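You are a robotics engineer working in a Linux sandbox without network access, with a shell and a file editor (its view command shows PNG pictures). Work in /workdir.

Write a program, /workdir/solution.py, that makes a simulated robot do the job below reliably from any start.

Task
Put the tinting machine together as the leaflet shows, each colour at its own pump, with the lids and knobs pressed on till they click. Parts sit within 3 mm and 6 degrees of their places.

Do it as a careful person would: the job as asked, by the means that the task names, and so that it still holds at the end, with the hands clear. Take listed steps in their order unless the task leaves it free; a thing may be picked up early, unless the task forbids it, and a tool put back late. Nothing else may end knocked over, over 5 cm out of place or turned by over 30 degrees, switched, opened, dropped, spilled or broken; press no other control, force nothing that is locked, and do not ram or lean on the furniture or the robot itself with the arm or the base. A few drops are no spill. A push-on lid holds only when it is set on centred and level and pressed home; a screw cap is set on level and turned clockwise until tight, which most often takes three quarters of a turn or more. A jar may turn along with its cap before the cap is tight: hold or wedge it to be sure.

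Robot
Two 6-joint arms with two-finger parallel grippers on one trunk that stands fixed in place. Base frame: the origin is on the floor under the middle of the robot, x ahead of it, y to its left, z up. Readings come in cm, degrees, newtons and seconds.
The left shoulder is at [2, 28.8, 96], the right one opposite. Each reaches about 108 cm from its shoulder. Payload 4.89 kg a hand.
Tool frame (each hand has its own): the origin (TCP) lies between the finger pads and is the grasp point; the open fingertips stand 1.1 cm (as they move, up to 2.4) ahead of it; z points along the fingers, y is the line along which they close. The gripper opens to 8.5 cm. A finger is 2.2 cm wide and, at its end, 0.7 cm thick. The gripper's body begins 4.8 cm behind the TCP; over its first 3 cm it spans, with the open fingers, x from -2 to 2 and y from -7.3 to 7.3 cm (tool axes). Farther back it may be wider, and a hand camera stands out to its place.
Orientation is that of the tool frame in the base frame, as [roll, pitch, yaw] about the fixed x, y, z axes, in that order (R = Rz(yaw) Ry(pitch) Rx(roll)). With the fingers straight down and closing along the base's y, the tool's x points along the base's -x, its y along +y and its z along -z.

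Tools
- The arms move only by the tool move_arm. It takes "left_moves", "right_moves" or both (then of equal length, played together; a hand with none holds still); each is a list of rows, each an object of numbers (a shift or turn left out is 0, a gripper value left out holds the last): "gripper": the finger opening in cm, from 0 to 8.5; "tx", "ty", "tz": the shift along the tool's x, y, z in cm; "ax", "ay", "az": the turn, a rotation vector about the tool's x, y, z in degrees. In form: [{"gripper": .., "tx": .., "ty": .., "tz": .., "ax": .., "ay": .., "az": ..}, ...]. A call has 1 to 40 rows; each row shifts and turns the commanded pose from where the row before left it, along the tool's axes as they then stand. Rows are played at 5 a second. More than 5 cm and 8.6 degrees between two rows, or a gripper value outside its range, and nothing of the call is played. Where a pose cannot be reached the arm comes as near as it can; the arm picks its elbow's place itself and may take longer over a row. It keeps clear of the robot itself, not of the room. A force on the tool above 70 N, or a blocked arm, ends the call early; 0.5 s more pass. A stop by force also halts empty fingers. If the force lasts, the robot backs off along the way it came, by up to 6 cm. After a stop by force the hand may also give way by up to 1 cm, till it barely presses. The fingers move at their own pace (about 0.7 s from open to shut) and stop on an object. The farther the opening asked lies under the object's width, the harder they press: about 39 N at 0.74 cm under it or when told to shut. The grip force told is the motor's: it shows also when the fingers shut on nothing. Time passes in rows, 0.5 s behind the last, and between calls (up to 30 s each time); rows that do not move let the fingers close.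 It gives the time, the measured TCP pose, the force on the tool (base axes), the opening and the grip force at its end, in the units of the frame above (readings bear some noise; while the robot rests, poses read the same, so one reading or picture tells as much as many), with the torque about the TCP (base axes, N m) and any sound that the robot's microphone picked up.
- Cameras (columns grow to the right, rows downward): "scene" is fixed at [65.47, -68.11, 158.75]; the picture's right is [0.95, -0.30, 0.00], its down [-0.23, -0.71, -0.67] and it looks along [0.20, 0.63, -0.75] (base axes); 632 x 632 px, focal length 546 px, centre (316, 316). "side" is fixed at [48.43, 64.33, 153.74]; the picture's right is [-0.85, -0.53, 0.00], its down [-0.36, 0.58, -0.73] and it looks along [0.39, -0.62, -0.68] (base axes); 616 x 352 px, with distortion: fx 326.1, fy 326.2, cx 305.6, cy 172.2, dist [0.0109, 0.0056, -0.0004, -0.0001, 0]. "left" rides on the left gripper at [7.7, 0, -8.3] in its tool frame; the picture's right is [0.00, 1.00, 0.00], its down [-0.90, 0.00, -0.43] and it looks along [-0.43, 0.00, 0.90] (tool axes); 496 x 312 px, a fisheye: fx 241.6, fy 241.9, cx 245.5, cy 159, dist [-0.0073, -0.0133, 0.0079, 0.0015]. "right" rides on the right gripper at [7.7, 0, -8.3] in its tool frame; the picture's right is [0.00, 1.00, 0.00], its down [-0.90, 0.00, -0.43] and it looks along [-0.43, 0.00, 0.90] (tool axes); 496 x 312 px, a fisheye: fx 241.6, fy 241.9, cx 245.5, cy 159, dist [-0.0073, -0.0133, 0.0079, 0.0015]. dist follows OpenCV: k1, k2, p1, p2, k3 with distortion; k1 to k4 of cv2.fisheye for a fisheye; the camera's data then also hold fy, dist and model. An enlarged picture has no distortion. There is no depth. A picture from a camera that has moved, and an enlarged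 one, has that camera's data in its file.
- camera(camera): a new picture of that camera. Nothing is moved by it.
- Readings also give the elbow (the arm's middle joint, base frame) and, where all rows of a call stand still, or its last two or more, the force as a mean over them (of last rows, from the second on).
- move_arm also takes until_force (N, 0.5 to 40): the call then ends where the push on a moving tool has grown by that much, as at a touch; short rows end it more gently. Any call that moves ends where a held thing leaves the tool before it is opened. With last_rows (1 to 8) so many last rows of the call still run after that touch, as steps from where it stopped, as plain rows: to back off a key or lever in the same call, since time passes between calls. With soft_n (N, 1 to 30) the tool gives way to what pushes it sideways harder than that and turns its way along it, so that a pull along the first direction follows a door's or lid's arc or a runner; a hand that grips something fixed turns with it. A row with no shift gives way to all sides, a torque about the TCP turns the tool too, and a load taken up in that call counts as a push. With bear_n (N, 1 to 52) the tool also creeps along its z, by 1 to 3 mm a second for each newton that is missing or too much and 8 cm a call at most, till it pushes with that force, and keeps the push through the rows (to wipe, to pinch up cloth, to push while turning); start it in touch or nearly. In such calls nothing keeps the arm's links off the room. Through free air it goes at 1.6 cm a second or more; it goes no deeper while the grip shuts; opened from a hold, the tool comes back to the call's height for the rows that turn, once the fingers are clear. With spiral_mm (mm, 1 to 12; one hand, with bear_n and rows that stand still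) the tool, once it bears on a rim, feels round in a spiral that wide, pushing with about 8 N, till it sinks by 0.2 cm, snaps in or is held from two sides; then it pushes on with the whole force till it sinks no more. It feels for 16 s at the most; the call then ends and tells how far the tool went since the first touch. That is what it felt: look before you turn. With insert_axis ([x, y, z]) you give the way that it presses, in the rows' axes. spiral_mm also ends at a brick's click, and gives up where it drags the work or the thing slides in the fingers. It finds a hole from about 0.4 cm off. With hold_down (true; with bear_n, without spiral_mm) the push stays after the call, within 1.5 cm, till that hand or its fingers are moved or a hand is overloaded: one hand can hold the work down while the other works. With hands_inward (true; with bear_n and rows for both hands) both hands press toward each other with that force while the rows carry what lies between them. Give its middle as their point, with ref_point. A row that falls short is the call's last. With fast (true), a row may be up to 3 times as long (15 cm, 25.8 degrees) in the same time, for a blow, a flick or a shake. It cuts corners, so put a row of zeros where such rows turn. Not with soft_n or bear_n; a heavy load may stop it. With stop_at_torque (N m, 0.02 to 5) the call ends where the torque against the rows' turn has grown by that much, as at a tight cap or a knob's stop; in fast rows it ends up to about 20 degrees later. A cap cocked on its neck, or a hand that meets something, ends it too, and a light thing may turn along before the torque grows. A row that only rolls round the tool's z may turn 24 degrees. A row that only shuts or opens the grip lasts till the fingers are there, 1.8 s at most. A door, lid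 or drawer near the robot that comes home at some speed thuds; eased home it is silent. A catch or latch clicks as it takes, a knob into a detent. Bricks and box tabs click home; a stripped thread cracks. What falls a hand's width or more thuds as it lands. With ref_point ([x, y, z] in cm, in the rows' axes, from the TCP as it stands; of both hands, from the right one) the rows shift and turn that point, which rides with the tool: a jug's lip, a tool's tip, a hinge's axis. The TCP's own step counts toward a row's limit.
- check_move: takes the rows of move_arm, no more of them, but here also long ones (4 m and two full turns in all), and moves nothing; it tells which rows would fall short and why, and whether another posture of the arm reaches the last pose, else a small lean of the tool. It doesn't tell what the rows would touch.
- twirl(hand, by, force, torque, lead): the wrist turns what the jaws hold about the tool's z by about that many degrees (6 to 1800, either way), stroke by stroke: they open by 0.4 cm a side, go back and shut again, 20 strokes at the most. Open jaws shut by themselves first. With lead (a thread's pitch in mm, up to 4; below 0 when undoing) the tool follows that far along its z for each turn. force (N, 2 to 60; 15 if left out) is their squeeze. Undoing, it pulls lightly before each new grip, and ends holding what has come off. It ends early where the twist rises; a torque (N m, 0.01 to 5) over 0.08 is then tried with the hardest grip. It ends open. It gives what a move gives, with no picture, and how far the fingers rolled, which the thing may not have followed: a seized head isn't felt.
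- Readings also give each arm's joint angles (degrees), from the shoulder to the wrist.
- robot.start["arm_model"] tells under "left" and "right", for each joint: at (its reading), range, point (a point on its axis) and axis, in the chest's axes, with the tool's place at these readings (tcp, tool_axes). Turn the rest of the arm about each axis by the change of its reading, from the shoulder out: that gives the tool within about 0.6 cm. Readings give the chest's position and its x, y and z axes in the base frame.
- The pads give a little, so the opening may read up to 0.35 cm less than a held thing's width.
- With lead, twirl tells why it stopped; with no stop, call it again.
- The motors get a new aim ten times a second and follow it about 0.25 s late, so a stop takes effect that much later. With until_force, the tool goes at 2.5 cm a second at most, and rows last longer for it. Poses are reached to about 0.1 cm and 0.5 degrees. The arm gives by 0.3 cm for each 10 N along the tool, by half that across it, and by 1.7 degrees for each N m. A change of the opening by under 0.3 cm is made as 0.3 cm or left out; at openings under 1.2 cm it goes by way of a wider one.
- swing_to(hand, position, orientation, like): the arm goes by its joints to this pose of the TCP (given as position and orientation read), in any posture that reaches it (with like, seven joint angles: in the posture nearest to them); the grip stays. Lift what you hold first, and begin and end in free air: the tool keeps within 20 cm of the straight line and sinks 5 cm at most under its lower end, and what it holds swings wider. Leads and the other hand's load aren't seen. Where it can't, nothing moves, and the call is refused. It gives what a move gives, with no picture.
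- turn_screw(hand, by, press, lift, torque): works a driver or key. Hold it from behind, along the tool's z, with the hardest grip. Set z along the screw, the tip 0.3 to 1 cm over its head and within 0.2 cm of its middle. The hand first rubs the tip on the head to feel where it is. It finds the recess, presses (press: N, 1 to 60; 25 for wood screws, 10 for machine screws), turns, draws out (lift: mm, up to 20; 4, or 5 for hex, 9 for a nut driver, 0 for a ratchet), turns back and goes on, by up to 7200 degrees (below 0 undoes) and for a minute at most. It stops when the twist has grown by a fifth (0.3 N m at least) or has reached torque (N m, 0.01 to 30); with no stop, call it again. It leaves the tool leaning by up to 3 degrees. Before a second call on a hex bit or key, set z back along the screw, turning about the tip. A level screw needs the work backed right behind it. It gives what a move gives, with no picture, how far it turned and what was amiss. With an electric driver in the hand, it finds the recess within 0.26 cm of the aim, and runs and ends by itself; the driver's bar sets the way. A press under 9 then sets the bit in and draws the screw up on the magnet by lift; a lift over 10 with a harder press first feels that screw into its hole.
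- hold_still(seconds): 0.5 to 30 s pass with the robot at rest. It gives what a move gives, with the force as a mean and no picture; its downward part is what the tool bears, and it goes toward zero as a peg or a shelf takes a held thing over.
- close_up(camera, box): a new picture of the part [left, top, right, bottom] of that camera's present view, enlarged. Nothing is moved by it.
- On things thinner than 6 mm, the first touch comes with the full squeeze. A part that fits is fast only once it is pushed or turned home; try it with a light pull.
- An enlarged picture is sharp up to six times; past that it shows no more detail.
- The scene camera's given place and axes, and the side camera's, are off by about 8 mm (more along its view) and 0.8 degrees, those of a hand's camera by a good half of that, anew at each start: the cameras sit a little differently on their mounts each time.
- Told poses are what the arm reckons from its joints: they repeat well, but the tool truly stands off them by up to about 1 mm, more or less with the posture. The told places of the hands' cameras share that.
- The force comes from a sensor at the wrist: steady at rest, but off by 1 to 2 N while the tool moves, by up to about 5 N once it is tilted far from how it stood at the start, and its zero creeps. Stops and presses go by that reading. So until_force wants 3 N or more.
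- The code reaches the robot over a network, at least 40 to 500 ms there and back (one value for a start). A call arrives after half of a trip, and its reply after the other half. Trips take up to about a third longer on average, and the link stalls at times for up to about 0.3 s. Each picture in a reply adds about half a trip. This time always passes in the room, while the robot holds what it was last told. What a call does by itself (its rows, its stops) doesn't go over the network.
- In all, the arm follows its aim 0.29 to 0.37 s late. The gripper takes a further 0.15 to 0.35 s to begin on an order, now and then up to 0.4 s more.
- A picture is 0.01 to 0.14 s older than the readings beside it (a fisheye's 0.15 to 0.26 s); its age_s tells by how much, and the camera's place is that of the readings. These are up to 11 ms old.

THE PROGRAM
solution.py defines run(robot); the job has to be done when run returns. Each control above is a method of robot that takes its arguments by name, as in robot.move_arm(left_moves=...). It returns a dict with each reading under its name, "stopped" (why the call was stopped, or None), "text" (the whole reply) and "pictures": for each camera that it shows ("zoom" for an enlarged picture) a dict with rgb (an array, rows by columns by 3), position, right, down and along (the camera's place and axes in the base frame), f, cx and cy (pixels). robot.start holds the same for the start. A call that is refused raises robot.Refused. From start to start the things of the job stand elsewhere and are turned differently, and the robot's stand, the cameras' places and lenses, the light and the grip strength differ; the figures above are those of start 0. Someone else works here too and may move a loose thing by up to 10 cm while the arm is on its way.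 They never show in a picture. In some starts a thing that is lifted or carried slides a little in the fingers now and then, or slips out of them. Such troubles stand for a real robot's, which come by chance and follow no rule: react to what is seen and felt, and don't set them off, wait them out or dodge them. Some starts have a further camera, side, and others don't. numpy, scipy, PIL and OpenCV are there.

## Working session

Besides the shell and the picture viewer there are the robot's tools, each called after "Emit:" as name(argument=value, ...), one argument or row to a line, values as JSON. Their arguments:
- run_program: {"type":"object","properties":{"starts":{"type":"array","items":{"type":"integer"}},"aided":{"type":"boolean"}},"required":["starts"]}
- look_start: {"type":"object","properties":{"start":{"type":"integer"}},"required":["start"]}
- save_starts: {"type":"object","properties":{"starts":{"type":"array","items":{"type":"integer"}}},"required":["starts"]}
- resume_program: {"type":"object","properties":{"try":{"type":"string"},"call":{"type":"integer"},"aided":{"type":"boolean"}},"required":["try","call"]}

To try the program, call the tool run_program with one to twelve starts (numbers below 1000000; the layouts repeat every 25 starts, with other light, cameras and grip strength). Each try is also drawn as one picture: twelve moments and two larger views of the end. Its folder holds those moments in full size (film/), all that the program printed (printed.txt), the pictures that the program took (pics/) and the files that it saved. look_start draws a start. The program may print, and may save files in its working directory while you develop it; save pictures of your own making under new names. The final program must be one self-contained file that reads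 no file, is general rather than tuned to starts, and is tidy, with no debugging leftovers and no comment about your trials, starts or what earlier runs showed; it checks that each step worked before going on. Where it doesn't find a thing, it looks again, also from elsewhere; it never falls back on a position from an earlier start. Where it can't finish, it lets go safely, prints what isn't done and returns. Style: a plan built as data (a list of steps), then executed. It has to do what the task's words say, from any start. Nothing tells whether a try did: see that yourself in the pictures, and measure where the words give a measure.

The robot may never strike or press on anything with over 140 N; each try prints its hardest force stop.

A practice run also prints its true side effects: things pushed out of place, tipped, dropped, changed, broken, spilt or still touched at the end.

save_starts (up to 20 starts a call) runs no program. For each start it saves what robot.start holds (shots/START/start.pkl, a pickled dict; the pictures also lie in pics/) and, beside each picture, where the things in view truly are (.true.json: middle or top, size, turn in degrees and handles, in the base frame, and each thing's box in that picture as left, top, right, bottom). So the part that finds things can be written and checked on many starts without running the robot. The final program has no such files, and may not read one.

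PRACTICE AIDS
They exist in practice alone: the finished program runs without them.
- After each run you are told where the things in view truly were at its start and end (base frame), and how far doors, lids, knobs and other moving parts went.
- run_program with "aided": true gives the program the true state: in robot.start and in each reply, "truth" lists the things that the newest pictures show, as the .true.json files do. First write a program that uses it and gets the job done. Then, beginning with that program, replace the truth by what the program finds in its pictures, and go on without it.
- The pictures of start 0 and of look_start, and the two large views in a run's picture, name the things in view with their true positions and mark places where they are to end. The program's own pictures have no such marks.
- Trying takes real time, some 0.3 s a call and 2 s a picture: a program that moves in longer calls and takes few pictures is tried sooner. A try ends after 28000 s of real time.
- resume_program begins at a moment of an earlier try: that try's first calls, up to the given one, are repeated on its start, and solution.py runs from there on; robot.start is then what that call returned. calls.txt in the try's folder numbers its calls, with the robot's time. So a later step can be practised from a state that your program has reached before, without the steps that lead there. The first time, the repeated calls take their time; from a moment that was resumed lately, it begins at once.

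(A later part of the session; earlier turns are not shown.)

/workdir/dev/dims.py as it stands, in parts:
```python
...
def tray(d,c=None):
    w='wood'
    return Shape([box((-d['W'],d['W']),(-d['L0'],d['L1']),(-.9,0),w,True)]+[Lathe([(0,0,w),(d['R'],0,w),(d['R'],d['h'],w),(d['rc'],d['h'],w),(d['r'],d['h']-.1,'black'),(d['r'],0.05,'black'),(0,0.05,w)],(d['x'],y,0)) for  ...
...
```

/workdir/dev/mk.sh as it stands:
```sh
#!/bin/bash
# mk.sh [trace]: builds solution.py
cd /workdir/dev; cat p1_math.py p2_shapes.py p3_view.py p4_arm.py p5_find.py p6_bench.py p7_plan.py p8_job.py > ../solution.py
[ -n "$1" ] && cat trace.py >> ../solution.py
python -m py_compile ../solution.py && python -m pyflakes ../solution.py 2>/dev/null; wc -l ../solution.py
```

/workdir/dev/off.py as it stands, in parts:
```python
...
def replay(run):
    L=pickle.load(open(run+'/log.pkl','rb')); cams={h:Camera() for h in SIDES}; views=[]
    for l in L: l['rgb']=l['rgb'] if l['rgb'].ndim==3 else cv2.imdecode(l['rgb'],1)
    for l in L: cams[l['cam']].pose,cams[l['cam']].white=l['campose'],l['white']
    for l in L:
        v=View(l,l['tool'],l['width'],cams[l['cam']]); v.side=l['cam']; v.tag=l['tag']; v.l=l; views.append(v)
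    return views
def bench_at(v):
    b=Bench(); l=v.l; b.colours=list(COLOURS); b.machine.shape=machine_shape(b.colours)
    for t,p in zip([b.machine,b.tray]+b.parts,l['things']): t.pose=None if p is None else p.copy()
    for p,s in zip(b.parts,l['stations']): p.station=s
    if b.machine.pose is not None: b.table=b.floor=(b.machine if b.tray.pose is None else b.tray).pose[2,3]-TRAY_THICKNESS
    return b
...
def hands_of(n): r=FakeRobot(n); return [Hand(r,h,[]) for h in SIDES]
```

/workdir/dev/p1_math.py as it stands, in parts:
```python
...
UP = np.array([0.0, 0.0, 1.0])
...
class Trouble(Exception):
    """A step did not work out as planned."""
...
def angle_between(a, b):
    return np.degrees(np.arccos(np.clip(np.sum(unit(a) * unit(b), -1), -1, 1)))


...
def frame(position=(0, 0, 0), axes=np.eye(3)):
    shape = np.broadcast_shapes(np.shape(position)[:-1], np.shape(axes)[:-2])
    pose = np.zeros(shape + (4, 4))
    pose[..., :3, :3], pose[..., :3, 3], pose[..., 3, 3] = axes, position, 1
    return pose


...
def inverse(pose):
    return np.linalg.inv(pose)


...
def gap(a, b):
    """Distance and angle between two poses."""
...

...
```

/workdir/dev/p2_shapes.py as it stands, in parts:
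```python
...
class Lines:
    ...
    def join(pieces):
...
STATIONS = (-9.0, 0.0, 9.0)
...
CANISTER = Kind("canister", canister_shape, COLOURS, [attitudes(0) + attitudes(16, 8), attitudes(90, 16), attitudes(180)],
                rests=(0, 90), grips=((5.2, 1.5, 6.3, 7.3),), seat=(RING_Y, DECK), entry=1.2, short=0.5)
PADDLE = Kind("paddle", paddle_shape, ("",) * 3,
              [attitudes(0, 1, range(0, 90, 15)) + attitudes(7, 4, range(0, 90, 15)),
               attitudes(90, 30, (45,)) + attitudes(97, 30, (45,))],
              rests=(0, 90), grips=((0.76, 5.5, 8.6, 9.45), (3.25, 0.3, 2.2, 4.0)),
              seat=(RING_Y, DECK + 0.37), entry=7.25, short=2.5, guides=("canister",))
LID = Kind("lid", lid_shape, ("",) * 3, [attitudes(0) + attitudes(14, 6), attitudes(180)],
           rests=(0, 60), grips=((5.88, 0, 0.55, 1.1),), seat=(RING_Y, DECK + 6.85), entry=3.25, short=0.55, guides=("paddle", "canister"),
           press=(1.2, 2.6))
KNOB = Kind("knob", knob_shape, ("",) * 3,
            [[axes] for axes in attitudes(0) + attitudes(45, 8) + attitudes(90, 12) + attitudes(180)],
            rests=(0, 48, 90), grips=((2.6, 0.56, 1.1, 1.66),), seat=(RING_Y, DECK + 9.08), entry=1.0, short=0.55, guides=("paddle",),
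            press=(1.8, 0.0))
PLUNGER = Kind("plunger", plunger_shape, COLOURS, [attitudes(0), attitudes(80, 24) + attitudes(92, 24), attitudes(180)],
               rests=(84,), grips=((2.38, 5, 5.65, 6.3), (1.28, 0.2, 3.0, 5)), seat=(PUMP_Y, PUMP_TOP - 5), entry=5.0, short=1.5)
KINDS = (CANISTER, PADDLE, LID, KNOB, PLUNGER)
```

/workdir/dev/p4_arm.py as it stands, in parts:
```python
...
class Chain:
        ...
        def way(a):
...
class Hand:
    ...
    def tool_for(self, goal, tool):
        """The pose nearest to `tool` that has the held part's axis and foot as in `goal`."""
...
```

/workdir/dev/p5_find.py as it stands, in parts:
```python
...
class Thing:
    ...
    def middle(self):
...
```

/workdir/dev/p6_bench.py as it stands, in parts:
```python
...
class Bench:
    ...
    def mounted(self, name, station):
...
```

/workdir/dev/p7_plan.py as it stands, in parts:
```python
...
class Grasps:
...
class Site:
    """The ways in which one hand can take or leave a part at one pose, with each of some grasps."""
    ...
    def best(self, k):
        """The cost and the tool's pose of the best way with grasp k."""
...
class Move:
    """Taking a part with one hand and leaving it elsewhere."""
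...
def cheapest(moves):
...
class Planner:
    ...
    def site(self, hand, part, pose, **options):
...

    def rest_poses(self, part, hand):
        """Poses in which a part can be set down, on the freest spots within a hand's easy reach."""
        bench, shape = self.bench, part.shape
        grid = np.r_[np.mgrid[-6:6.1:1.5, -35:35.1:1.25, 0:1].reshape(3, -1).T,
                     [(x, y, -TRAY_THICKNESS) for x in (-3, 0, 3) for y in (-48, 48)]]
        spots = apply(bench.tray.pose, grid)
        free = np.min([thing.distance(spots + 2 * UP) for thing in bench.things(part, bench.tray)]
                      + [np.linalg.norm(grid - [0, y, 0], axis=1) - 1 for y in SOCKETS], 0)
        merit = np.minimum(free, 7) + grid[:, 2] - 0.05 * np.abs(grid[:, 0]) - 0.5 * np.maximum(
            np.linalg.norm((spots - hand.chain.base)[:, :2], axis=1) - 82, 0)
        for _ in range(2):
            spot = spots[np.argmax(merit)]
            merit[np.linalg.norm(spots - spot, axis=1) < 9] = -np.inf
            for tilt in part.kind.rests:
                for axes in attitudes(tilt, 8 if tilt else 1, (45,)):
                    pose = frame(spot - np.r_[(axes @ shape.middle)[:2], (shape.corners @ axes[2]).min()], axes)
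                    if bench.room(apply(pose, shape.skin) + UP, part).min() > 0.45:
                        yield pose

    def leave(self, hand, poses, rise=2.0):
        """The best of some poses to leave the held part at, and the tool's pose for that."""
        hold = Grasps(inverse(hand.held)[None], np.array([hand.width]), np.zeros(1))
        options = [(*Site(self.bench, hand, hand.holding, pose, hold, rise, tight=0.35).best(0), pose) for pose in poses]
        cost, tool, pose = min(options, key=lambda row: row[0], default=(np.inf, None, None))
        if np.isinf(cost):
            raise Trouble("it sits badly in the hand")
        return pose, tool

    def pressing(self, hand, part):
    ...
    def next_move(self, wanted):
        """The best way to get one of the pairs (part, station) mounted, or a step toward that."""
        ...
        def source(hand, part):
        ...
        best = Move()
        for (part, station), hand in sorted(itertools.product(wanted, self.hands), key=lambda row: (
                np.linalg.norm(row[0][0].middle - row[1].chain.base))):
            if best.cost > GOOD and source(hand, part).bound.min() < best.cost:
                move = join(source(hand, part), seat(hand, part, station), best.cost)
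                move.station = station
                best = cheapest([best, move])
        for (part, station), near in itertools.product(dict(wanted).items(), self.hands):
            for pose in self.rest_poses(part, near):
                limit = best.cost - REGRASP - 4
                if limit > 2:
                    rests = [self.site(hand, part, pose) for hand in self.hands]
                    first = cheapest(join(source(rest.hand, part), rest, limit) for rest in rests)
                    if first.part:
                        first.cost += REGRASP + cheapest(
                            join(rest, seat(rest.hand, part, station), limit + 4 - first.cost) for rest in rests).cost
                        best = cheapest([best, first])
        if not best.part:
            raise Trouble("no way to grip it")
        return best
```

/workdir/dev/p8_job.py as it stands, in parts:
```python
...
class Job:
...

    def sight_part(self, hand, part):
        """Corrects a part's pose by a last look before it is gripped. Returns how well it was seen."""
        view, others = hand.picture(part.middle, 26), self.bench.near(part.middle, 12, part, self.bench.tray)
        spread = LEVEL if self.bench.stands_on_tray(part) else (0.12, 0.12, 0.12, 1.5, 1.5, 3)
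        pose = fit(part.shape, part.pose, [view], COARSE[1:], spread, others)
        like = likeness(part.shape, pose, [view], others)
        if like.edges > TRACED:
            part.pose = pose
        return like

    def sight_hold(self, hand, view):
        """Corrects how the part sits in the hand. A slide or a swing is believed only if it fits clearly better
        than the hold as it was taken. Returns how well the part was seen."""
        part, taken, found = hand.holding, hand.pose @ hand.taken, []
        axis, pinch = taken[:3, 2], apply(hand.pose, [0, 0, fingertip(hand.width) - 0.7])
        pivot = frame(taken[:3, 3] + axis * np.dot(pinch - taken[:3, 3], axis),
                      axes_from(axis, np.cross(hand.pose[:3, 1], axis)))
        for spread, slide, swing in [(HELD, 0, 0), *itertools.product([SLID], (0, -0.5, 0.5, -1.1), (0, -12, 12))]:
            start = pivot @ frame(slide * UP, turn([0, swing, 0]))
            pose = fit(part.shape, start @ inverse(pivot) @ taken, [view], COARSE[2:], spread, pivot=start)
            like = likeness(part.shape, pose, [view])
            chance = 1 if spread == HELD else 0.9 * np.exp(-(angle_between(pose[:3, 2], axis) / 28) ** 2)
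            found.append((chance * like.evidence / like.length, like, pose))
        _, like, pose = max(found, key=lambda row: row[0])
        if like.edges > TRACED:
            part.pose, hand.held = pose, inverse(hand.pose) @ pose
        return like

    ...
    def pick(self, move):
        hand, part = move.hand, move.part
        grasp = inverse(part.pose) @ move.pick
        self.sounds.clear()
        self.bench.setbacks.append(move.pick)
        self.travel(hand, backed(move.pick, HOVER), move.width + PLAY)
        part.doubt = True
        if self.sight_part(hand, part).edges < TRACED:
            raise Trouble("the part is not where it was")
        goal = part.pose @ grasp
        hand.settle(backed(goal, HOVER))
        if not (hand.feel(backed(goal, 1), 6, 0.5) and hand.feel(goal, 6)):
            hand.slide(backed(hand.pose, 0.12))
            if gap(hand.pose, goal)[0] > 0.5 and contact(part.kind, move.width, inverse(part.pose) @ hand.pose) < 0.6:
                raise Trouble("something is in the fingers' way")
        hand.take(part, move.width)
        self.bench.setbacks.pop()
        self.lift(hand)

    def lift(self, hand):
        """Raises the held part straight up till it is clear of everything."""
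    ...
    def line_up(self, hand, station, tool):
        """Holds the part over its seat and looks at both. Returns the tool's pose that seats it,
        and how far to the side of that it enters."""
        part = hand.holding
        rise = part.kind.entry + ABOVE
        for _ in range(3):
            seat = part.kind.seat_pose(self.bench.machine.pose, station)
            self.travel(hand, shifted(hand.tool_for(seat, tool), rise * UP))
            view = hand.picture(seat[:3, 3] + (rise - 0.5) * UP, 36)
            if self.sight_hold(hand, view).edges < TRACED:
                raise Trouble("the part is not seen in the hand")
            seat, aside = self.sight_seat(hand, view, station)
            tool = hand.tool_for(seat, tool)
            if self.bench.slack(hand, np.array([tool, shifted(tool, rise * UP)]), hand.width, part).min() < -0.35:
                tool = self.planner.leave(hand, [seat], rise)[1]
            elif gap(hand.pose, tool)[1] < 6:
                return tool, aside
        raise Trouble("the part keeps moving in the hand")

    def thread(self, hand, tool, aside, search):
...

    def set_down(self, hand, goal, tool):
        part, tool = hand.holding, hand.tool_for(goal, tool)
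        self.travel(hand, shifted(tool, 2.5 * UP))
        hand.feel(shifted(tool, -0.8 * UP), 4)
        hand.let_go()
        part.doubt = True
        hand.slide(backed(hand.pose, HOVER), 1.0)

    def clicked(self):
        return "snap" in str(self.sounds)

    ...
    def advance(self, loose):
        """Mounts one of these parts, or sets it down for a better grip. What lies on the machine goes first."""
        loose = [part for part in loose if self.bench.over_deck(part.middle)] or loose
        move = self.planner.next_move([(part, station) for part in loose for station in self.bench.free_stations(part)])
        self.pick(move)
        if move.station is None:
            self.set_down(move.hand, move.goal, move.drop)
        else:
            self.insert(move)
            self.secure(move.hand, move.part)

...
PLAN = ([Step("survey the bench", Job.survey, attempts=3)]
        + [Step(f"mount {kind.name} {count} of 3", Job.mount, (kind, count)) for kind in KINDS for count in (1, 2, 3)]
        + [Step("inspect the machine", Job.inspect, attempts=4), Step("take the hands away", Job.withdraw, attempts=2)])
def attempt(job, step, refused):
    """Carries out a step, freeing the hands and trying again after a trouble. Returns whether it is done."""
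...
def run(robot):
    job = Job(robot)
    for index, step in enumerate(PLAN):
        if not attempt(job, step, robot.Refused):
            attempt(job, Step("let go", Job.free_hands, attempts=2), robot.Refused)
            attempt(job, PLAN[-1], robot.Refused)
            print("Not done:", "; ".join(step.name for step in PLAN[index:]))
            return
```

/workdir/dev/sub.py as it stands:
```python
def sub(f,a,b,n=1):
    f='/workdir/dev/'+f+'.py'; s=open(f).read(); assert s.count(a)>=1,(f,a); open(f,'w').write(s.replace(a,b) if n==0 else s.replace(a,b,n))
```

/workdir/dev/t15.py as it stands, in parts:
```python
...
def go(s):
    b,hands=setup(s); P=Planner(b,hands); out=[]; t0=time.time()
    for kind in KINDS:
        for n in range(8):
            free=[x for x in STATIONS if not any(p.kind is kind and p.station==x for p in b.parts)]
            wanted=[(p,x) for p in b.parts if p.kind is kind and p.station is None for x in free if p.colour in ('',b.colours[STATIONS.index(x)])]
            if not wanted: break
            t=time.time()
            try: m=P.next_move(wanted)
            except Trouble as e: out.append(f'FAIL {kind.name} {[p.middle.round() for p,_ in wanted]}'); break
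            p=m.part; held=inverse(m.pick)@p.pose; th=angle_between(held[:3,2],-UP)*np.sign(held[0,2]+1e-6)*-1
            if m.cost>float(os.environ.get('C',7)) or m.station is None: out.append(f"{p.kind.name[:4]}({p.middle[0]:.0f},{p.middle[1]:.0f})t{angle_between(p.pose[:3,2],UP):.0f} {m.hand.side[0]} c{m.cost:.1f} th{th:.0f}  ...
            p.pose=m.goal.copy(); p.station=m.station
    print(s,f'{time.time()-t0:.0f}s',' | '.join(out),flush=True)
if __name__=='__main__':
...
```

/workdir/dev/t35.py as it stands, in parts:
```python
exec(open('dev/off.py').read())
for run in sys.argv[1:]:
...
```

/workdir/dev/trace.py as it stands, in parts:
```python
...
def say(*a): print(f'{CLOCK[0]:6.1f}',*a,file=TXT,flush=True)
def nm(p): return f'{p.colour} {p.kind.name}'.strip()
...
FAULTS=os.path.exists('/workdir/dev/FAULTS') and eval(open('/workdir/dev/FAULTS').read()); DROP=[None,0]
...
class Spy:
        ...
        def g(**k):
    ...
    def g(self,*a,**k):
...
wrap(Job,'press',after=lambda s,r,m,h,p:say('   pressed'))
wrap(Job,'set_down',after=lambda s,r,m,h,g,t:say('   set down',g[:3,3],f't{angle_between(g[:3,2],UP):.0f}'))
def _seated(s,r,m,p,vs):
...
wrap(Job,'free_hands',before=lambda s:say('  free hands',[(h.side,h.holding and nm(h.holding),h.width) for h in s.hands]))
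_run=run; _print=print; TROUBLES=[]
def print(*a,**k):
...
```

```bash
cd /workdir; python - <<'E'
exec(open('dev/sub.py').read())
sub('p8_job','(0, -0.5, 0.5, -1.1), (0, -12, 12))','(0, -0.5, 0.5, -1.1, -1.8), (0, -12, 12))')
sub('p7_plan','''    def rest_poses(self, part, hand):
        """Poses in which a part can be set down, on the freest spots within a hand's easy reach."""''','''    def rest_poses(self, part, hand, tilts):
        """Poses in which a part can be set down at these tilts, on the freest spots within a hand's easy reach."""''')
sub('p7_plan','for tilt in part.kind.rests:','for tilt in tilts:')
sub('p7_plan','self.rest_poses(part, near):','self.rest_poses(part, near, part.kind.rests):')
sub('p7_plan','''        """The best of some poses to leave the held part at, and the tool's pose for that."""
        hold = Grasps(inverse(hand.held)[None], np.array([hand.width]), np.zeros(1))
        options = [(*Site(self.bench, hand, hand.holding, pose, hold, rise, tight=0.35).best(0), pose) for pose in poses]
        cost, tool, pose = min(options, key=lambda row: row[0], default=(np.inf, None, None))
        if np.isinf(cost):
            raise Trouble("it sits badly in the hand")
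        return pose, tool
''','''        """The best move that leaves the held part at one of these poses."""
        hold, moves = Grasps(inverse(hand.held)[None], np.array([hand.width]), np.zeros(1)), []
        for pose in poses:
            cost, tool = Site(self.bench, hand, hand.holding, pose, hold, rise, tight=0.35).best(0)
            moves.append(Move(cost, hand, hand.holding, drop=tool, goal=pose))
        return cheapest(moves)
''')
sub('p8_job','''                tool = self.planner.leave(hand, [seat], rise)[1]
            elif gap(hand.pose, tool)[1] < 6:
                return tool, aside
        raise Trouble("the part keeps moving in the hand")
''','''                tool = self.planner.leave(hand, [seat], rise).drop
                if tool is None:
                    break
            elif gap(hand.pose, tool)[1] < 6:
                return tool, aside
        raise Trouble("the part sits badly in the hand")
''')
sub('p8_job','''    def set_down(self, hand, goal, tool):
        part, tool = hand.holding, hand.tool_for(goal, tool)
''','''    def set_down(self, move):
        hand, part, tool = move.hand, move.part, move.hand.tool_for(move.goal, move.drop)
''')
sub('p8_job','''    def clicked(self):''','''    def put_aside(self, hand):
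        """Sets the held part down in a way that it can rest in, or else in any way."""
        part = hand.holding
        self.lift(hand)
        for tilts in (part.kind.rests, (0, 90), (30, 60, 120, 150, 180)):
            move = self.planner.leave(hand, self.planner.rest_poses(part, hand, tilts))
            if np.isfinite(move.cost):
                return self.set_down(move)
        raise Trouble("no place to set the part down")

    def clicked(self):''')
sub('p8_job','self.set_down(move.hand, move.goal, move.drop)','self.set_down(move)')
sub('p8_job','''                self.lift(hand)
                self.set_down(hand, *self.planner.leave(hand, self.planner.rest_poses(part, hand)))
''','''                self.put_aside(hand)
''')
sub('p8_job','''            attempt(job, PLAN[-1], robot.Refused)
            print("Not done:", "; ".join(step.name for step in PLAN[index:]))
''','''            undone = PLAN[index:-1] if attempt(job, PLAN[-1], robot.Refused) else PLAN[index:]
            print("Not done:", "; ".join(step.name for step in undone) or "nothing")
''')
sub('trace',"after=lambda s,r,m,h,g,t:say('   set down',g[:3,3],f't{angle_between(g[:3,2],UP):.0f}'))","after=lambda s,r,m,mv:say('   set down',mv.goal[:3,3],f't{angle_between(mv.goal[:3,2],UP):.0f}'))")
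sub('trace',"_run=run;","""_next=Planner.next_move; FLIPS=dict(random.choice(FAULTS['flips'])) if FAULTS and 'flips' in FAULTS else {}
def _nm(s,wanted):
    p=wanted[0][0]; t=FLIPS.get(p.kind.name)
    if t and sum(q.done for q in s.bench.parts if q.kind is p.kind)==1:
        del FLIPS[p.kind.name]
        m=cheapest(join(s.site(h,p,p.pose),s.site(h,p,pose),99) for h in s.hands for pose in s.rest_poses(p,h,[t]))
        say('  INJECT flip',nm(p),t,m.cost)
        if m.part: return m
    return _next(s,wanted)
Planner.next_move=_nm
_run=run;""")
E
cat > dev/t36.py <<'E'
exec(open('dev/off.py').read())
V=replay('runs/'+sys.argv[1]); n=int(sys.argv[1].split('start')[1]); H=hands_of(n)
for kind,tilts in ((CANISTER,(90,180)),(LID,(180,)),(KNOB,(180,90)),(PLUNGER,(180,84)),(PADDLE,(90,))):
    v=next(v for v in V[22:] if v.tag=='sight_part' and sum(s is not None for s in v.l['stations'])==3*KINDS.index(kind)+1)
    for t in tilts:
      for h in H:
        b=bench_at(v); P=Planner(b,H); p=next(p for p in b.parts if p.kind is kind and p.station is None); p.pose=next(P.rest_poses(p,h,[t])); st=[s for s in STATIONS if not b.mounted(kind.name,s)]
        out=[]; t0=time.time()
        try:
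          for _ in range(4):
            m=P.next_move([(p,s) for s in st]); out.append(f"{m.hand.side} c{m.cost:.1f} lean{angle_between(m.pick[:3,2],-UP):.0f}>{angle_between(m.drop[:3,2],-UP):.0f} t{angle_between(m.goal[:3,2],UP):.0f}")
            if m.station is not None: break
            p.pose=m.goal
            if kind is LID: p.pose=frame([*m.goal[:2,3],b.tray.pose[2,3]])
        except Trouble as e: out.append(str(e))
        print(kind.name,t,h.side,' | '.join(out),f'{time.time()-t0:.0f}s',flush=True)
E
python dev/t36.py 020_start142
```

```text
canister 90 left left c4.9 lean30>60 t0 1s
canister 90 right right c5.2 lean30>60 t0 0s
canister 180 left left c14.7 lean50>40 t90 | left c4.1 lean50>40 t0 3s
canister 180 right right c14.8 lean50>40 t90 | right c4.6 lean40>50 t0 3s
lid 180 left left c17.1 lean50>70 t60 | left c2.7 lean0>0 t0 11s
lid 180 right no way to grip it 15s
knob 180 left left c19.7 lean60>30 t90 | left c6.0 lean40>50 t0 5s
knob 180 right right c23.2 lean30>60 t90 | left c6.0 lean40>50 t0 4s
knob 90 left left c6.0 lean40>50 t0 0s
knob 90 right right c8.6 lean40>50 t0 0s
plunger 180 left left c18.0 lean70>26 t84 | left c7.1 lean34>50 t0 16s
plunger 180 right right c18.3 lean40>56 t84 | right c7.1 lean54>30 t0 16s
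plunger 84 left left c7.1 lean34>50 t0 0s
plunger 84 right right c9.8 lean34>50 t0 0s
paddle 90 left left c7.1 lean30>60 t0 1s
paddle 90 right right c8.7 lean22>70 t0 0s
```

```bash
cd /workdir; python - <<'E'
exec(open('dev/sub.py').read())
sub('p7_plan','''        if not best.part:
            raise Trouble("no way to grip it")
''','''        if not best.part:    # as a last resort, a part is taken as it lies to where there is more room
            for part, near, hand in itertools.product(dict(wanted), self.hands, self.hands):
                pose = next(self.rest_poses(part, near, [angle_between(part.pose[:3, 2], UP)]), part.pose)
                if gap(pose, part.pose)[0] > 8:
                    best = cheapest([best, join(source(hand, part), self.site(hand, part, pose), np.inf)])
        if not best.part:
            raise Trouble("no way to grip it")
''')
sub('t36',"if kind is LID:","if kind is LID and m.goal[2,2]>0:")
sub('t36',"for kind,tilts in ((CANISTER,(90,180)),(LID,(180,)),(KNOB,(180,90)),(PLUNGER,(180,84)),(PADDLE,(90,))):","for kind,tilts in ((LID,(180,)),):")
E
python dev/t36.py 020_start142; python dev/t36.py 020_start135;  python dev/t36.py 020_start148
echo "dict(where=['lift'],most=0,p=0,flips=[dict(canister=90,lid=120,knob=140,plunger=84),dict(canister=160,lid=120,paddle=90,knob=48),dict(canister=90,lid=120,plunger=175)])" > dev/FAULTS; dev/mk.sh t
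```

```text
lid 180 left left c17.1 lean50>70 t60 | left c2.7 lean0>0 t0 11s
lid 180 right left c2.8 lean20>20 t180 | left c17.1 lean50>70 t60 | left c2.7 lean0>0 t0 27s
lid 180 left right c4.1 lean20>20 t180 | right c4.1 lean20>20 t180 | right c4.1 lean20>20 t180 | right c4.1 lean20>20 t180 44s
lid 180 right right c4.1 lean20>20 t180 | right c4.1 lean20>20 t180 | right c4.1 lean20>20 t180 | right c4.1 lean20>20 t180 43s
lid 180 left right c4.0 lean20>20 t180 | right c23.3 lean50>70 t60 | right c3.2 lean0>0 t0 28s
lid 180 right right c23.3 lean50>70 t60 | right c3.2 lean0>0 t0 11s
1917 ../solution.py
```

```bash
cd /workdir; cat > dev/t37.py <<'E'
exec(open('dev/off.py').read())
for run in sys.argv[1:]:
  V=replay('runs/'+run); n=int(run.split('start')[1]); H=hands_of(n); kind=LID
  v=next(v for v in V[22:] if v.tag=='sight_part' and sum(s is not None for s in v.l['stations'])==3*KINDS.index(kind)+1)
  for h0 in H:
    b=bench_at(v); P=Planner(b,H); p=next(p for p in b.parts if p.kind is kind and p.station is None); p.pose=next(P.rest_poses(p,h0,[180])); st=[s for s in STATIONS if not b.mounted(kind.name,s)]
    src={h:P.site(h,p,p.pose) for h in H}; out=[]
    for t in (60,68,72,90):
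        m=cheapest(join(src[h],P.site(h,p,pose),99) for h in H for pose in P.rest_poses(p,h,[t]))
        out.append(f't{t} c{m.cost:.1f}'+(f" lean{angle_between(m.pick[:3,2],-UP):.0f}>{angle_between(m.drop[:3,2],-UP):.0f}" if m.part else ''))
    print(run,h0.side,p.middle.round(0),' | '.join(out),flush=True)
E
python dev/t37.py 020_start135 020_start142 020_start148 020_start146
```

```text
020_start135 left [82. 17. 82.] t60 cinf | t68 c6.9 lean60>52 | t72 c6.5 lean60>48 | t90 c5.1 lean40>50
020_start135 right [ 82. -46.  81.] t60 cinf | t68 cinf | t72 cinf | t90 c6.1 lean40>50
020_start142 left [72. 39. 82.] t60 c8.7 lean50>70 | t68 c6.8 lean60>52 | t72 c6.3 lean60>48 | t90 c4.7 lean40>50
020_start142 right [ 78. -12.  82.] t60 cinf | t68 c8.0 lean60>52 | t72 c6.7 lean60>48 | t90 c5.1 lean30>60
020_start148 left [80. 18. 82.] t60 cinf | t68 c7.0 lean60>52 | t72 c6.5 lean60>48 | t90 c5.1 lean40>50
020_start148 right [ 83. -36.  82.] t60 c14.5 lean50>70 | t68 c7.6 lean60>52 | t72 c6.8 lean60>48 | t90 c5.4 lean40>50
020_start146 left [72. 22. 82.] t60 c12.4 lean50>70 | t68 c6.7 lean60>52 | t72 c6.3 lean60>48 | t90 c4.7 lean40>50
020_start146 right [ 72. -56.  81.] t60 cinf | t68 cinf | t72 c11.4 lean40>69 | t90 c6.6 lean40>51
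```

```bash
cd /workdir; python - <<'E'
exec(open('dev/sub.py').read())
sub('p2_shapes',"rests=(0, 60)","rests=(0, 68, 90)")
E
echo "dict(where=['lift'],most=0,p=0,flips=[dict(canister=90,lid=108,knob=140,plunger=84),dict(canister=170,lid=108,paddle=90,knob=48),dict(canister=90,lid=108,plunger=178)])" > dev/FAULTS; dev/mk.sh t
```

```text
1917 ../solution.py
```

Emit:
run_program(
  starts=[128,129,134,138,139,140,143,145],
  aided=true,
)

```text
start 128: the program ran to its end; ended at 1021 s after 500 calls; force stops 0; side effects: none; picture: runs/021_start128/film.png
truly, at the start (base frame, cm): tinting machine middle [66.6, 12.0, 85.0], turned -90.0 degrees; red canister middle [69.7, 34.9, 84.7], turned -27.0 degrees; stirring paddle middle [80.1, 14.5, 85.5], turned 177.0 degrees; red plunger middle [66.4, -16.0, 84.2], turned -90.0 degrees; yellow canister middle [72.1, 48.2, 84.7], turned -90.0 degrees; stirring paddle middle [73.4, -16.0, 85.7], turned -45.0 degrees; yellow plunger middle [69.9, -30.9, 81.4], turned -173.0 degrees; blue canister middle [79.2, 24.1, 84.8], turned -167.0 degrees; stirring paddle middle [78.4, -26.1, 85.8], turned 169.0 degrees; blue plunger middle [59.1, -10.8, 84.2], turned -153.0 degrees; canister lid middle [63.8, 52.9, 81.4], turned 9.0 degrees; grey stirrer knob middle [57.2, -5.1, 81.8], turned -87.0 degrees; canister lid middle [59.7, 44.4, 81.6], turned 78.0 degrees; grey stirrer knob middle [62.0, -17.2, 81.8], turned -117.0 degrees; canister lid middle [57.2, 31.4, 81.6], turned 22.0 degrees; grey stirrer knob middle [56.8, -19.7, 81.8], turned -46.0 degrees
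truly, at the end (base frame, cm): tinting machine middle [66.6, 12.0, 85.0], turned -90.0 degrees; red canister middle [69.9, 21.0, 87.3], turned -45.0 degrees; stirring paddle middle [70.0, 3.0, 88.7], turned 164.0 degrees; red plunger middle [63.4, 21.0, 87.4], turned -57.0 degrees; yellow canister middle [69.9, 12.0, 87.3], turned -30.0 degrees; stirring paddle middle [69.9, 21.0, 88.7], turned -12.0 degrees; yellow plunger middle [63.4, 11.9, 87.4], turned -86.0 degrees; blue canister middle [69.9, 3.0, 87.3], turned 177.0 degrees; stirring paddle middle [69.9, 12.1, 88.7], turned -161.0 degrees; blue plunger middle [63.4, 2.9, 87.4], turned -140.0 degrees; canister lid middle [69.9, 12.0, 91.1], turned -72.0 degrees; grey stirrer knob middle [70.0, 3.0, 93.5], turned -135.0 degrees; canister lid middle [69.9, 3.0, 91.1], turned -44.0 degrees; grey stirrer knob middle [69.9, 12.1, 93.5], turned -68.0 degrees; canister lid middle [69.9, 21.0, 91.1], turned 15.0 degrees; grey stirrer knob middle [69.9, 21.0, 93.5], turned -13.0 degrees
done 15 troubles 0 pics 115 real 1564s cpu 108s mem 329

start 129: the program ran to its end; ended at 1085 s after 517 calls; force stops 0; side effects: none; picture: runs/021_start129/film.png
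truly, at the start (base frame, cm): tinting machine middle [66.5, -7.8, 85.0], turned -89.0 degrees; red canister middle [76.6, 22.0, 84.7], turned 100.0 degrees; stirring paddle middle [77.0, -28.9, 85.7], turned 26.0 degrees; red plunger middle [55.7, -12.2, 84.2], turned 118.0 degrees; yellow canister middle [76.9, 29.8, 84.7], turned 6.0 degrees; stirring paddle middle [66.2, -30.3, 85.7], turned 27.0 degrees; yellow plunger middle [57.6, -49.5, 83.3], turned -150.0 degrees; blue canister middle [72.9, 11.2, 84.7], turned -15.0 degrees; stirring paddle middle [77.7, -43.5, 85.7], turned -8.0 degrees; blue plunger middle [81.0, -8.3, 81.3], turned -97.0 degrees; canister lid middle [62.2, 33.4, 81.4], turned 168.0 degrees; grey stirrer knob middle [60.0, -31.3, 81.8], turned 1.0 degrees; canister lid middle [63.8, 19.8, 81.6], turned 167.0 degrees; grey stirrer knob middle [60.5, -39.0, 81.8], turned 67.0 degrees; canister lid middle [61.3, 11.0, 81.6], turned -89.0 degrees; grey stirrer knob middle [64.8, -49.6, 80.9], turned 64.0 degrees
truly, at the end (base frame, cm): tinting machine middle [66.5, -7.8, 85.0], turned -89.0 degrees; red canister middle [69.5, 1.3, 87.3], turned 65.0 degrees; stirring paddle middle [69.9, -16.7, 88.7], turned 35.0 degrees; red plunger middle [63.1, 1.2, 87.4], turned 136.0 degrees; yellow canister middle [69.7, -7.7, 87.3], turned -76.0 degrees; stirring paddle middle [69.5, 1.4, 88.7], turned 57.0 degrees; yellow plunger middle [63.2, -7.8, 87.4], turned -134.0 degrees; blue canister middle [69.9, -16.7, 87.3], turned -86.0 degrees; stirring paddle middle [69.8, -7.7, 88.7], turned 22.0 degrees; blue plunger middle [63.4, -16.8, 87.4], turned -159.0 degrees; canister lid middle [69.5, 1.3, 91.1], turned 73.0 degrees; grey stirrer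 knob middle [69.8, -7.7, 93.5], turned 35.0 degrees; canister lid middle [69.7, -7.7, 91.1], turned 145.0 degrees; grey stirrer knob middle [69.5, 1.4, 93.5], turned 107.0 degrees; canister lid middle [69.9, -16.7, 91.1], turned -76.0 degrees; grey stirrer knob middle [69.9, -16.7, 93.5], turned -77.0 degrees
done 15 troubles 1 pics 119 real 1499s cpu 106s mem 333

start 134: the program ran to its end; ended at 1114 s after 492 calls; force stops 0; side effects: none; picture: runs/021_start134/film.png
truly, at the start (base frame, cm): tinting machine middle [80.2, 6.7, 85.0], turned -90.0 degrees; red canister middle [86.7, 33.8, 84.7], turned -6.0 degrees; stirring paddle middle [98.0, -8.0, 82.1], turned -113.0 degrees; red plunger middle [93.0, -14.6, 81.7], turned 89.0 degrees; yellow canister middle [89.2, 48.1, 84.4], turned 94.0 degrees; stirring paddle middle [85.0, -12.9, 85.7], turned -99.0 degrees; yellow plunger middle [90.1, -22.0, 84.2], turned -33.0 degrees; blue canister middle [88.2, 25.8, 84.7], turned 145.0 degrees; stirring paddle middle [88.2, -30.1, 85.7], turned 99.0 degrees; blue plunger middle [71.9, -13.6, 84.2], turned 82.0 degrees; canister lid middle [72.5, 43.1, 81.6], turned 76.0 degrees; grey stirrer knob middle [76.1, -10.0, 81.8], turned -91.0 degrees; canister lid middle [74.2, 34.6, 81.6], turned 3.0 degrees; grey stirrer knob middle [74.3, -29.0, 81.8], turned 160.0 degrees; canister lid middle [75.5, 25.6, 81.6], turned -90.0 degrees; grey stirrer knob middle [69.8, -32.3, 81.8], turned 171.0 degrees
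truly, at the end (base frame, cm): tinting machine middle [80.2, 6.7, 85.0], turned -90.0 degrees; red canister middle [83.5, 15.8, 87.3], turned 36.0 degrees; stirring paddle middle [83.4, -2.3, 88.7], turned -115.0 degrees; red plunger middle [77.1, 15.8, 87.4], turned -109.0 degrees; yellow canister middle [83.4, 6.8, 87.3], turned 32.0 degrees; stirring paddle middle [83.5, 6.8, 88.7], turned -75.0 degrees; yellow plunger middle [77.0, 6.7, 87.4], turned -11.0 degrees; blue canister middle [83.4, -2.3, 87.3], turned 126.0 degrees; stirring paddle middle [83.5, 15.8, 88.7], turned 131.0 degrees; blue plunger middle [77.0, -2.2, 87.4], turned 94.0 degrees; canister lid middle [83.5, 15.8, 91.1], turned 54.0 degrees; grey stirrer knob middle [83.4, -2.3, 93.5], turned 20.0 degrees; canister lid middle [83.4, 6.8, 91.1], turned -26.0 degrees; grey stirrer knob middle [83.5, 6.8, 93.5], turned -167.0 degrees; canister lid middle [83.4, -2.3, 91.1], turned -42.0 degrees; grey stirrer knob middle [83.5, 15.8, 93.5], turned 154.0 degrees
done 15 troubles 0 pics 105 real 1647s cpu 97s mem 331

start 138: the program ran to its end; ended at 1164 s after 546 calls; force stops 0; side effects: none; picture: runs/021_start138/film.png
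truly, at the start (base frame, cm): tinting machine middle [71.6, 2.0, 85.0], turned -90.0 degrees; red canister middle [84.9, 40.2, 84.5], turned 65.0 degrees; stirring paddle middle [84.5, -4.2, 85.5], turned -33.0 degrees; red plunger middle [60.5, -22.1, 84.2], turned 171.0 degrees; yellow canister middle [73.2, 38.7, 84.7], turned 76.0 degrees; stirring paddle middle [84.8, -17.2, 85.5], turned 4.0 degrees; yellow plunger middle [76.6, -37.6, 84.2], turned -70.0 degrees; blue canister middle [74.0, 21.6, 84.7], turned -90.0 degrees; stirring paddle middle [87.4, -41.2, 82.0], turned 25.0 degrees; blue plunger middle [62.8, -39.0, 83.3], turned -8.0 degrees; canister lid middle [64.8, 43.6, 81.3], turned 160.0 degrees; grey stirrer knob middle [60.7, -15.6, 81.8], turned -161.0 degrees; canister lid middle [66.8, 29.6, 81.6], turned -90.0 degrees; grey stirrer knob middle [68.3, -23.5, 81.8], turned -52.0 degrees; canister lid middle [66.8, 20.8, 81.6], turned -90.0 degrees; grey stirrer knob middle [62.3, -33.9, 81.8], turned 159.0 degrees
truly, at the end (base frame, cm): tinting machine middle [71.6, 2.0, 85.0], turned -90.0 degrees; red canister middle [74.9, 11.0, 87.3], turned 52.0 degrees; stirring paddle middle [74.9, -7.1, 88.7], turned -38.0 degrees; red plunger middle [68.4, 10.9, 87.4], turned -163.0 degrees; yellow canister middle [74.8, 1.9, 87.3], turned 40.0 degrees; stirring paddle middle [74.9, 11.0, 88.7], turned 40.0 degrees; yellow plunger middle [68.5, 2.0, 87.4], turned -22.0 degrees; blue canister middle [74.8, -7.0, 87.3], turned -122.0 degrees; stirring paddle middle [74.9, 1.9, 88.7], turned 152.0 degrees; blue plunger middle [68.4, -7.1, 87.4], turned 30.0 degrees; canister lid middle [74.9, 11.0, 91.1], turned 53.0 degrees; grey stirrer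 knob middle [74.9, 1.9, 93.5], turned 177.0 degrees; canister lid middle [74.8, 1.9, 91.1], turned -113.0 degrees; grey stirrer knob middle [74.9, -7.1, 93.5], turned -35.0 degrees; canister lid middle [74.8, -7.0, 91.1], turned -102.0 degrees; grey stirrer knob middle [74.9, 11.0, 93.5], turned -114.0 degrees
done 15 troubles 0 pics 130 real 1718s cpu 122s mem 330

start 139: the program ran to its end; ended at 1208 s after 550 calls; force stops 0; side effects: none; picture: runs/021_start139/film.png
truly, at the start (base frame, cm): tinting machine middle [81.6, -8.0, 85.0], turned -90.0 degrees; red canister middle [81.4, 23.1, 84.7], turned 0.0 degrees; stirring paddle middle [72.8, -56.2, 81.6], turned 22.0 degrees; red plunger middle [105.2, -19.0, 81.5], turned 107.0 degrees; yellow canister middle [87.5, 30.9, 84.7], turned -144.0 degrees; stirring paddle middle [88.4, -36.0, 85.7], turned -45.0 degrees; yellow plunger middle [94.3, -33.0, 83.3], turned -178.0 degrees; blue canister middle [94.4, 18.0, 84.8], turned 63.0 degrees; stirring paddle middle [83.6, -56.6, 81.6], turned -22.0 degrees; blue plunger middle [91.7, -2.7, 84.2], turned 131.0 degrees; canister lid middle [72.0, 31.0, 81.5], turned 120.0 degrees; grey stirrer knob middle [71.0, -19.6, 81.8], turned 145.0 degrees; canister lid middle [72.7, 21.3, 81.6], turned -54.0 degrees; grey stirrer knob middle [74.9, -27.9, 81.8], turned 73.0 degrees; canister lid middle [76.8, 10.8, 81.6], turned -90.0 degrees; grey stirrer knob middle [79.1, -41.4, 81.8], turned 170.0 degrees
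truly, at the end (base frame, cm): tinting machine middle [81.6, -8.0, 85.0], turned -90.0 degrees; red canister middle [84.8, 1.0, 87.3], turned -8.0 degrees; stirring paddle middle [84.9, -8.0, 88.7], turned 56.0 degrees; red plunger middle [78.4, 1.0, 87.4], turned -62.0 degrees; yellow canister middle [84.9, -8.0, 87.3], turned -126.0 degrees; stirring paddle middle [84.9, 1.1, 88.7], turned -19.0 degrees; yellow plunger middle [78.4, -8.1, 87.4], turned -161.0 degrees; blue canister middle [84.8, -17.0, 87.3], turned 35.0 degrees; stirring paddle middle [84.8, -16.9, 88.7], turned 121.0 degrees; blue plunger middle [78.5, -17.0, 87.4], turned 136.0 degrees; canister lid middle [84.8, 1.0, 91.1], turned -4.0 degrees; grey stirrer knob middle [84.9, 1.1, 93.5], turned 171.0 degrees; canister lid middle [84.9, -8.0, 91.1], turned 32.0 degrees; grey stirrer knob middle [84.9, -8.0, 93.5], turned 90.0 degrees; canister lid middle [84.8, -17.0, 91.1], turned -144.0 degrees; grey stirrer knob middle [84.8, -16.9, 93.5], turned -164.0 degrees
done 15 troubles 1 pics 130 real 1765s cpu 108s mem 327

start 140: the program ran to its end; ended at 1688 s after 840 calls; force stops 0; side effects: tm plunger blue on the floor; picture: runs/021_start140/film.png
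truly, at the start (base frame, cm): tinting machine middle [81.6, 7.0, 85.0], turned -90.0 degrees; red canister middle [92.9, 35.5, 84.8], turned -22.0 degrees; stirring paddle middle [75.3, -30.4, 85.7], turned -53.0 degrees; red plunger middle [79.9, -10.4, 84.2], turned -159.0 degrees; yellow canister middle [89.7, 48.8, 84.3], turned 128.0 degrees; stirring paddle middle [97.8, -18.0, 82.4], turned -100.0 degrees; yellow plunger middle [88.5, -27.2, 84.2], turned 3.0 degrees; blue canister middle [91.5, 27.1, 84.7], turned 133.0 degrees; stirring paddle middle [87.2, -32.5, 85.7], turned 6.0 degrees; blue plunger middle [96.1, -2.9, 81.4], turned 99.0 degrees; canister lid middle [76.2, 48.5, 81.3], turned -112.0 degrees; grey stirrer knob middle [71.7, -12.4, 81.8], turned 146.0 degrees; canister lid middle [76.8, 34.6, 81.6], turned -90.0 degrees; grey stirrer knob middle [73.1, -17.3, 81.8], turned -121.0 degrees; canister lid middle [76.8, 25.8, 81.6], turned -90.0 degrees; grey stirrer knob middle [74.7, -23.7, 81.8], turned -154.0 degrees
truly, at the end (base frame, cm): tinting machine middle [81.6, 7.0, 85.0], turned -90.0 degrees; red canister middle [84.9, 16.1, 87.3], turned -69.0 degrees; stirring paddle middle [84.9, 7.0, 88.7], turned -17.0 degrees; red plunger middle [78.4, 16.0, 87.4], turned -178.0 degrees; yellow canister middle [84.9, 7.0, 87.3], turned 40.0 degrees; stirring paddle middle [84.9, 16.1, 88.7], turned -115.0 degrees; yellow plunger middle [78.5, 7.0, 87.4], turned 14.0 degrees; blue canister middle [84.9, -2.0, 87.3], turned 38.0 degrees; stirring paddle middle [84.8, -2.0, 88.7], turned 34.0 degrees; blue plunger middle [67.0, -100.5, 1.0], turned -106.0 degrees; canister lid middle [84.9, 16.1, 91.1], turned 139.0 degrees; grey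 stirrer knob middle [84.9, 7.0, 93.5], turned -132.0 degrees; canister lid middle [84.9, 7.0, 91.1], turned -76.0 degrees; grey stirrer knob middle [84.8, -2.0, 93.5], turned -106.0 degrees; canister lid middle [84.9, -2.0, 91.1], turned 110.0 degrees; grey stirrer knob middle [84.9, 16.1, 93.5], turned -118.0 degrees
done 14 troubles 11 pics 235 real 2348s cpu 202s mem 334

start 143: the program ran to its end; ended at 1095 s after 513 calls; force stops 0; side effects: none; picture: runs/021_start143/film.png
truly, at the start (base frame, cm): tinting machine middle [86.6, -8.0, 85.0], turned -90.0 degrees; red canister middle [91.1, 34.1, 84.3], turned 158.0 degrees; stirring paddle middle [93.4, -28.0, 85.7], turned -45.0 degrees; red plunger middle [80.3, -42.3, 84.2], turned -163.0 degrees; yellow canister middle [99.9, 33.7, 84.5], turned -80.0 degrees; stirring paddle middle [93.4, -36.0, 85.7], turned -45.0 degrees; yellow plunger middle [83.3, -26.3, 84.2], turned 140.0 degrees; blue canister middle [90.2, 22.9, 84.7], turned 11.0 degrees; stirring paddle middle [88.6, -57.1, 81.6], turned -23.0 degrees; blue plunger middle [96.5, -9.0, 84.2], turned 92.0 degrees; canister lid middle [78.8, 34.0, 81.3], turned 54.0 degrees; grey stirrer knob middle [75.5, -23.1, 81.8], turned -110.0 degrees; canister lid middle [78.6, 24.6, 81.6], turned -27.0 degrees; grey stirrer knob middle [81.4, -34.1, 81.8], turned 173.0 degrees; canister lid middle [81.8, 10.8, 81.6], turned -90.0 degrees; grey stirrer knob middle [81.1, -50.3, 81.3], turned -5.0 degrees
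truly, at the end (base frame, cm): tinting machine middle [86.6, -8.0, 85.0], turned -90.0 degrees; red canister middle [89.9, 1.0, 87.3], turned 79.0 degrees; stirring paddle middle [89.9, -8.0, 88.7], turned -21.0 degrees; red plunger middle [83.4, 1.0, 87.4], turned -130.0 degrees; yellow canister middle [89.9, -8.0, 87.3], turned -152.0 degrees; stirring paddle middle [89.8, 1.0, 88.7], turned -22.0 degrees; yellow plunger middle [83.5, -8.0, 87.4], turned 153.0 degrees; blue canister middle [89.8, -17.0, 87.3], turned -16.0 degrees; stirring paddle middle [89.8, -17.1, 88.7], turned 149.0 degrees; blue plunger middle [96.5, -9.0, 84.2], turned 92.0 degrees; canister lid middle [89.9, 1.0, 91.1], turned -65.0 degrees; grey stirrer knob middle [89.8, 1.0, 93.5], turned -86.0 degrees; canister lid middle [89.9, -8.0, 91.1], turned -63.0 degrees; grey stirrer knob middle [89.9, -8.0, 93.5], turned -150.0 degrees; canister lid middle [89.8, -17.0, 91.1], turned -137.0 degrees; grey stirrer knob middle [89.8, -17.1, 93.5], turned 42.0 degrees
done 14 troubles 7 pics 124 real 1667s cpu 193s mem 344

start 145: the program ran to its end; ended at 1787 s after 670 calls; force stops 0; side effects: none; picture: runs/021_start145/film.png
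truly, at the start (base frame, cm): tinting machine middle [81.6, 2.0, 85.0], turned -90.0 degrees; red canister middle [85.6, 30.5, 84.7], turned 125.0 degrees; stirring paddle middle [91.7, -19.7, 85.7], turned 14.0 degrees; red plunger middle [71.0, 4.1, 84.2], turned 18.0 degrees; yellow canister middle [85.2, 41.9, 84.7], turned -17.0 degrees; stirring paddle middle [90.2, -31.2, 85.7], turned -158.0 degrees; yellow plunger middle [79.6, -30.1, 84.2], turned 137.0 degrees; blue canister middle [94.3, 28.9, 84.8], turned -77.0 degrees; stirring paddle middle [87.8, -46.4, 82.2], turned 159.0 degrees; blue plunger middle [82.3, -24.2, 84.2], turned 161.0 degrees; canister lid middle [76.8, 38.4, 81.6], turned -90.0 degrees; grey stirrer knob middle [71.0, -14.1, 81.8], turned -25.0 degrees; canister lid middle [72.1, 28.7, 81.6], turned -85.0 degrees; grey stirrer knob middle [72.4, -28.5, 81.8], turned -146.0 degrees; canister lid middle [76.8, 20.8, 81.6], turned -90.0 degrees; grey stirrer knob middle [76.2, -39.9, 80.9], turned 180.0 degrees
truly, at the end (base frame, cm): tinting machine middle [81.6, 2.0, 85.0], turned -90.0 degrees; red canister middle [84.8, 11.0, 87.3], turned 100.0 degrees; stirring paddle middle [84.9, 2.0, 88.7], turned 27.0 degrees; red plunger middle [78.4, 11.0, 87.4], turned -8.0 degrees; yellow canister middle [84.8, 2.0, 87.3], turned -54.0 degrees; stirring paddle middle [84.9, 11.0, 88.7], turned -125.0 degrees; yellow plunger middle [78.4, 2.0, 87.4], turned 160.0 degrees; blue canister middle [84.8, -7.1, 87.3], turned -131.0 degrees; stirring paddle middle [84.8, -7.1, 88.7], turned -76.0 degrees; blue plunger middle [78.4, -7.0, 87.4], turned 142.0 degrees; canister lid middle [84.8, -7.1, 91.1], turned -7.0 degrees; grey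 stirrer knob middle [84.8, -7.1, 93.5], turned -12.0 degrees; canister lid middle [84.8, 11.0, 91.1], turned -102.0 degrees; grey stirrer knob middle [84.9, 11.0, 93.5], turned -113.0 degrees; canister lid middle [84.8, 2.0, 91.1], turned -67.0 degrees; grey stirrer knob middle [84.9, 2.0, 93.5], turned -67.0 degrees
done 15 troubles 2 pics 155 real 2397s cpu 194s mem 334
```

```bash
cd /workdir; for r in 128 129 134 138 139 140 143 145; do echo "=== $r"; grep -E "INJECT|TROUBLE|SEARCH|FOUND|set down|thud" runs/021_start$r/trace.txt | cut -c1-110 | sed 's/TROUBLE mount//; s/  */ /g; s/set down \[.*\]/down/; s/move_arm.*heard/heard/' | tr '\n' '|' | cut -c1-1100; echo; done
```

```text
=== 128
 131.1 INJECT flip yellow canister 90 3.052535029173193| 166.1 down t90| 459.8 INJECT flip lid 108 10.5127869916456| 492.7 down t108| 591.0 down t90| 632.4 down t90| 873.7 INJECT flip red plunger 178 inf|

=== 129
 153.7 INJECT flip red canister 170 inf| 300.0 INJECT flip paddle 90 3.875333066108479| 319.9 paddle 2 of 3: the fingers missed the part| 473.7 INJECT flip lid 108 10.434772978257458| 510.8 down t108| 616.1 down t68| 740.7 INJECT flip knob 48 5.237206367766694| 781.5 down t48|

=== 134
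 147.5 INJECT flip yellow canister 90 2.2929242938130536| 181.3 down t90| 434.1 down t90| 540.9 INJECT flip lid 108 12.299340364477075| 578.8 down t108| 680.1 down t68| 795.0 INJECT flip knob 140 inf| 948.2 INJECT flip red plunger 84 2.41350857257439| 983.3 down t84|

=== 138
 141.5 INJECT flip red canister 90 2.7161181104770646| 174.4 down t90| 383.6 down t90| 475.0 down t90| 583.2 INJECT flip lid 108 12.473270617597345| 618.7 down t108| 714.3 down t68| 836.1 INJECT flip knob 140 inf| 992.4 INJECT flip red plunger 84 3.9795285064677013|1034.4 down t84|

=== 139
 121.8 canister 1 of 3: the part is not where it was| 166.8 INJECT flip yellow canister 90 3.2248775442473505| 208.3 down t90| 529.8 INJECT flip lid 108 11.275145147213621| 577.4 down t108| 675.7 down t90| 730.8 down t90| 860.0 INJECT flip knob 140 inf|1024.6 INJECT flip red plunger 84 8.437073910159826|1063.9 down t84|

=== 140
 166.2 INJECT flip red canister 170 inf| 304.5 INJECT flip paddle 90 1.1424129016358262| 341.0 down t90| 496.6 INJECT flip lid 108 12.44105728737243| 529.9 down t108| 559.5 heard th| 559.5 lid 2 of 3: the part slipped out| 648.7 down t90| 693.6 down t90| 737.5 down t90| 771.9 lid 3 of 3: the part slipped out| 806.2 lid 3 of 3: the part slipped out| 847.6 down t90| 958.4 INJECT flip knob 48 2.846865713274659| 992.5 down t48|1171.1 heard th|1171.1 plunger 2 of 3: the part slipped out|1223.7 down t84|1331.5 down t84|1359.8 heard th|1359.8 plunger 3 of 3: the part slipped out|1361.0 heard thud, thud, thud, thud F [0.6, -0.2, 0.2] at [40.23, 52.6, 115.84]|1379.3 SEARCH EVERYWHERE ['blue plunger']|1422.5 plunger 3 of 3: a plunger was not found|1443.3 SEARCH EVERYWHERE ['blue plunger']|1486.3 plunger 3 of 3: a plunger was not found|1507.1 SEARCH EVERYWHERE ['blue plunger']|1548.8 plunger 3 of 3: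 a plunger was not found|1569.9 SEARCH EVERYWHERE ['blue plunger']|1612.3 plunger 3 of 3: a plunger was not found|1633.6 SEARCH EVERYWHERE ['blue plunger']|1677.0 plunger 3 of 3: a plunger was not fo

=== 143
 176.3 INJECT flip yellow canister 170 inf| 308.5 INJECT flip paddle 90 1.5622812041800394| 340.0 down t90| 418.8 down t90| 532.3 INJECT flip lid 108 inf| 718.5 INJECT flip knob 48 2.9524553621720058| 750.3 down t48| 925.8 plunger 3 of 3: the part is not where it was| 946.1 plunger 3 of 3: the part is not where it was| 974.1 plunger 3 of 3: the part is not where it was|1009.2 plunger 3 of 3: the part is not where it was|1047.1 plunger 3 of 3: the part is not where it was|1087.6 plunger 3 of 3: the part is not where it was|1095.1 TROUBLE Not done: mount plunger 3 of 3; inspect the machine|

=== 145
 182.5 INJECT flip red canister 90 3.20904807866175| 237.0 down t90| 598.3 INJECT flip lid 108 11.760412171520105| 638.5 down t108| 718.0 lid 3 of 3: the part is not where it was| 784.9 down t90| 839.2 down t90| 890.9 down t90| 944.2 down t90| 996.8 down t90|1050.9 down t90|1102.6 down t90|1114.5 lid 3 of 3: no grip was found that mounts it|1157.6 down t90|1213.2 down t90|1378.5 INJECT flip knob 140 inf|1565.8 INJECT flip red plunger 84 4.143191785426817|1616.7 down t84|
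```

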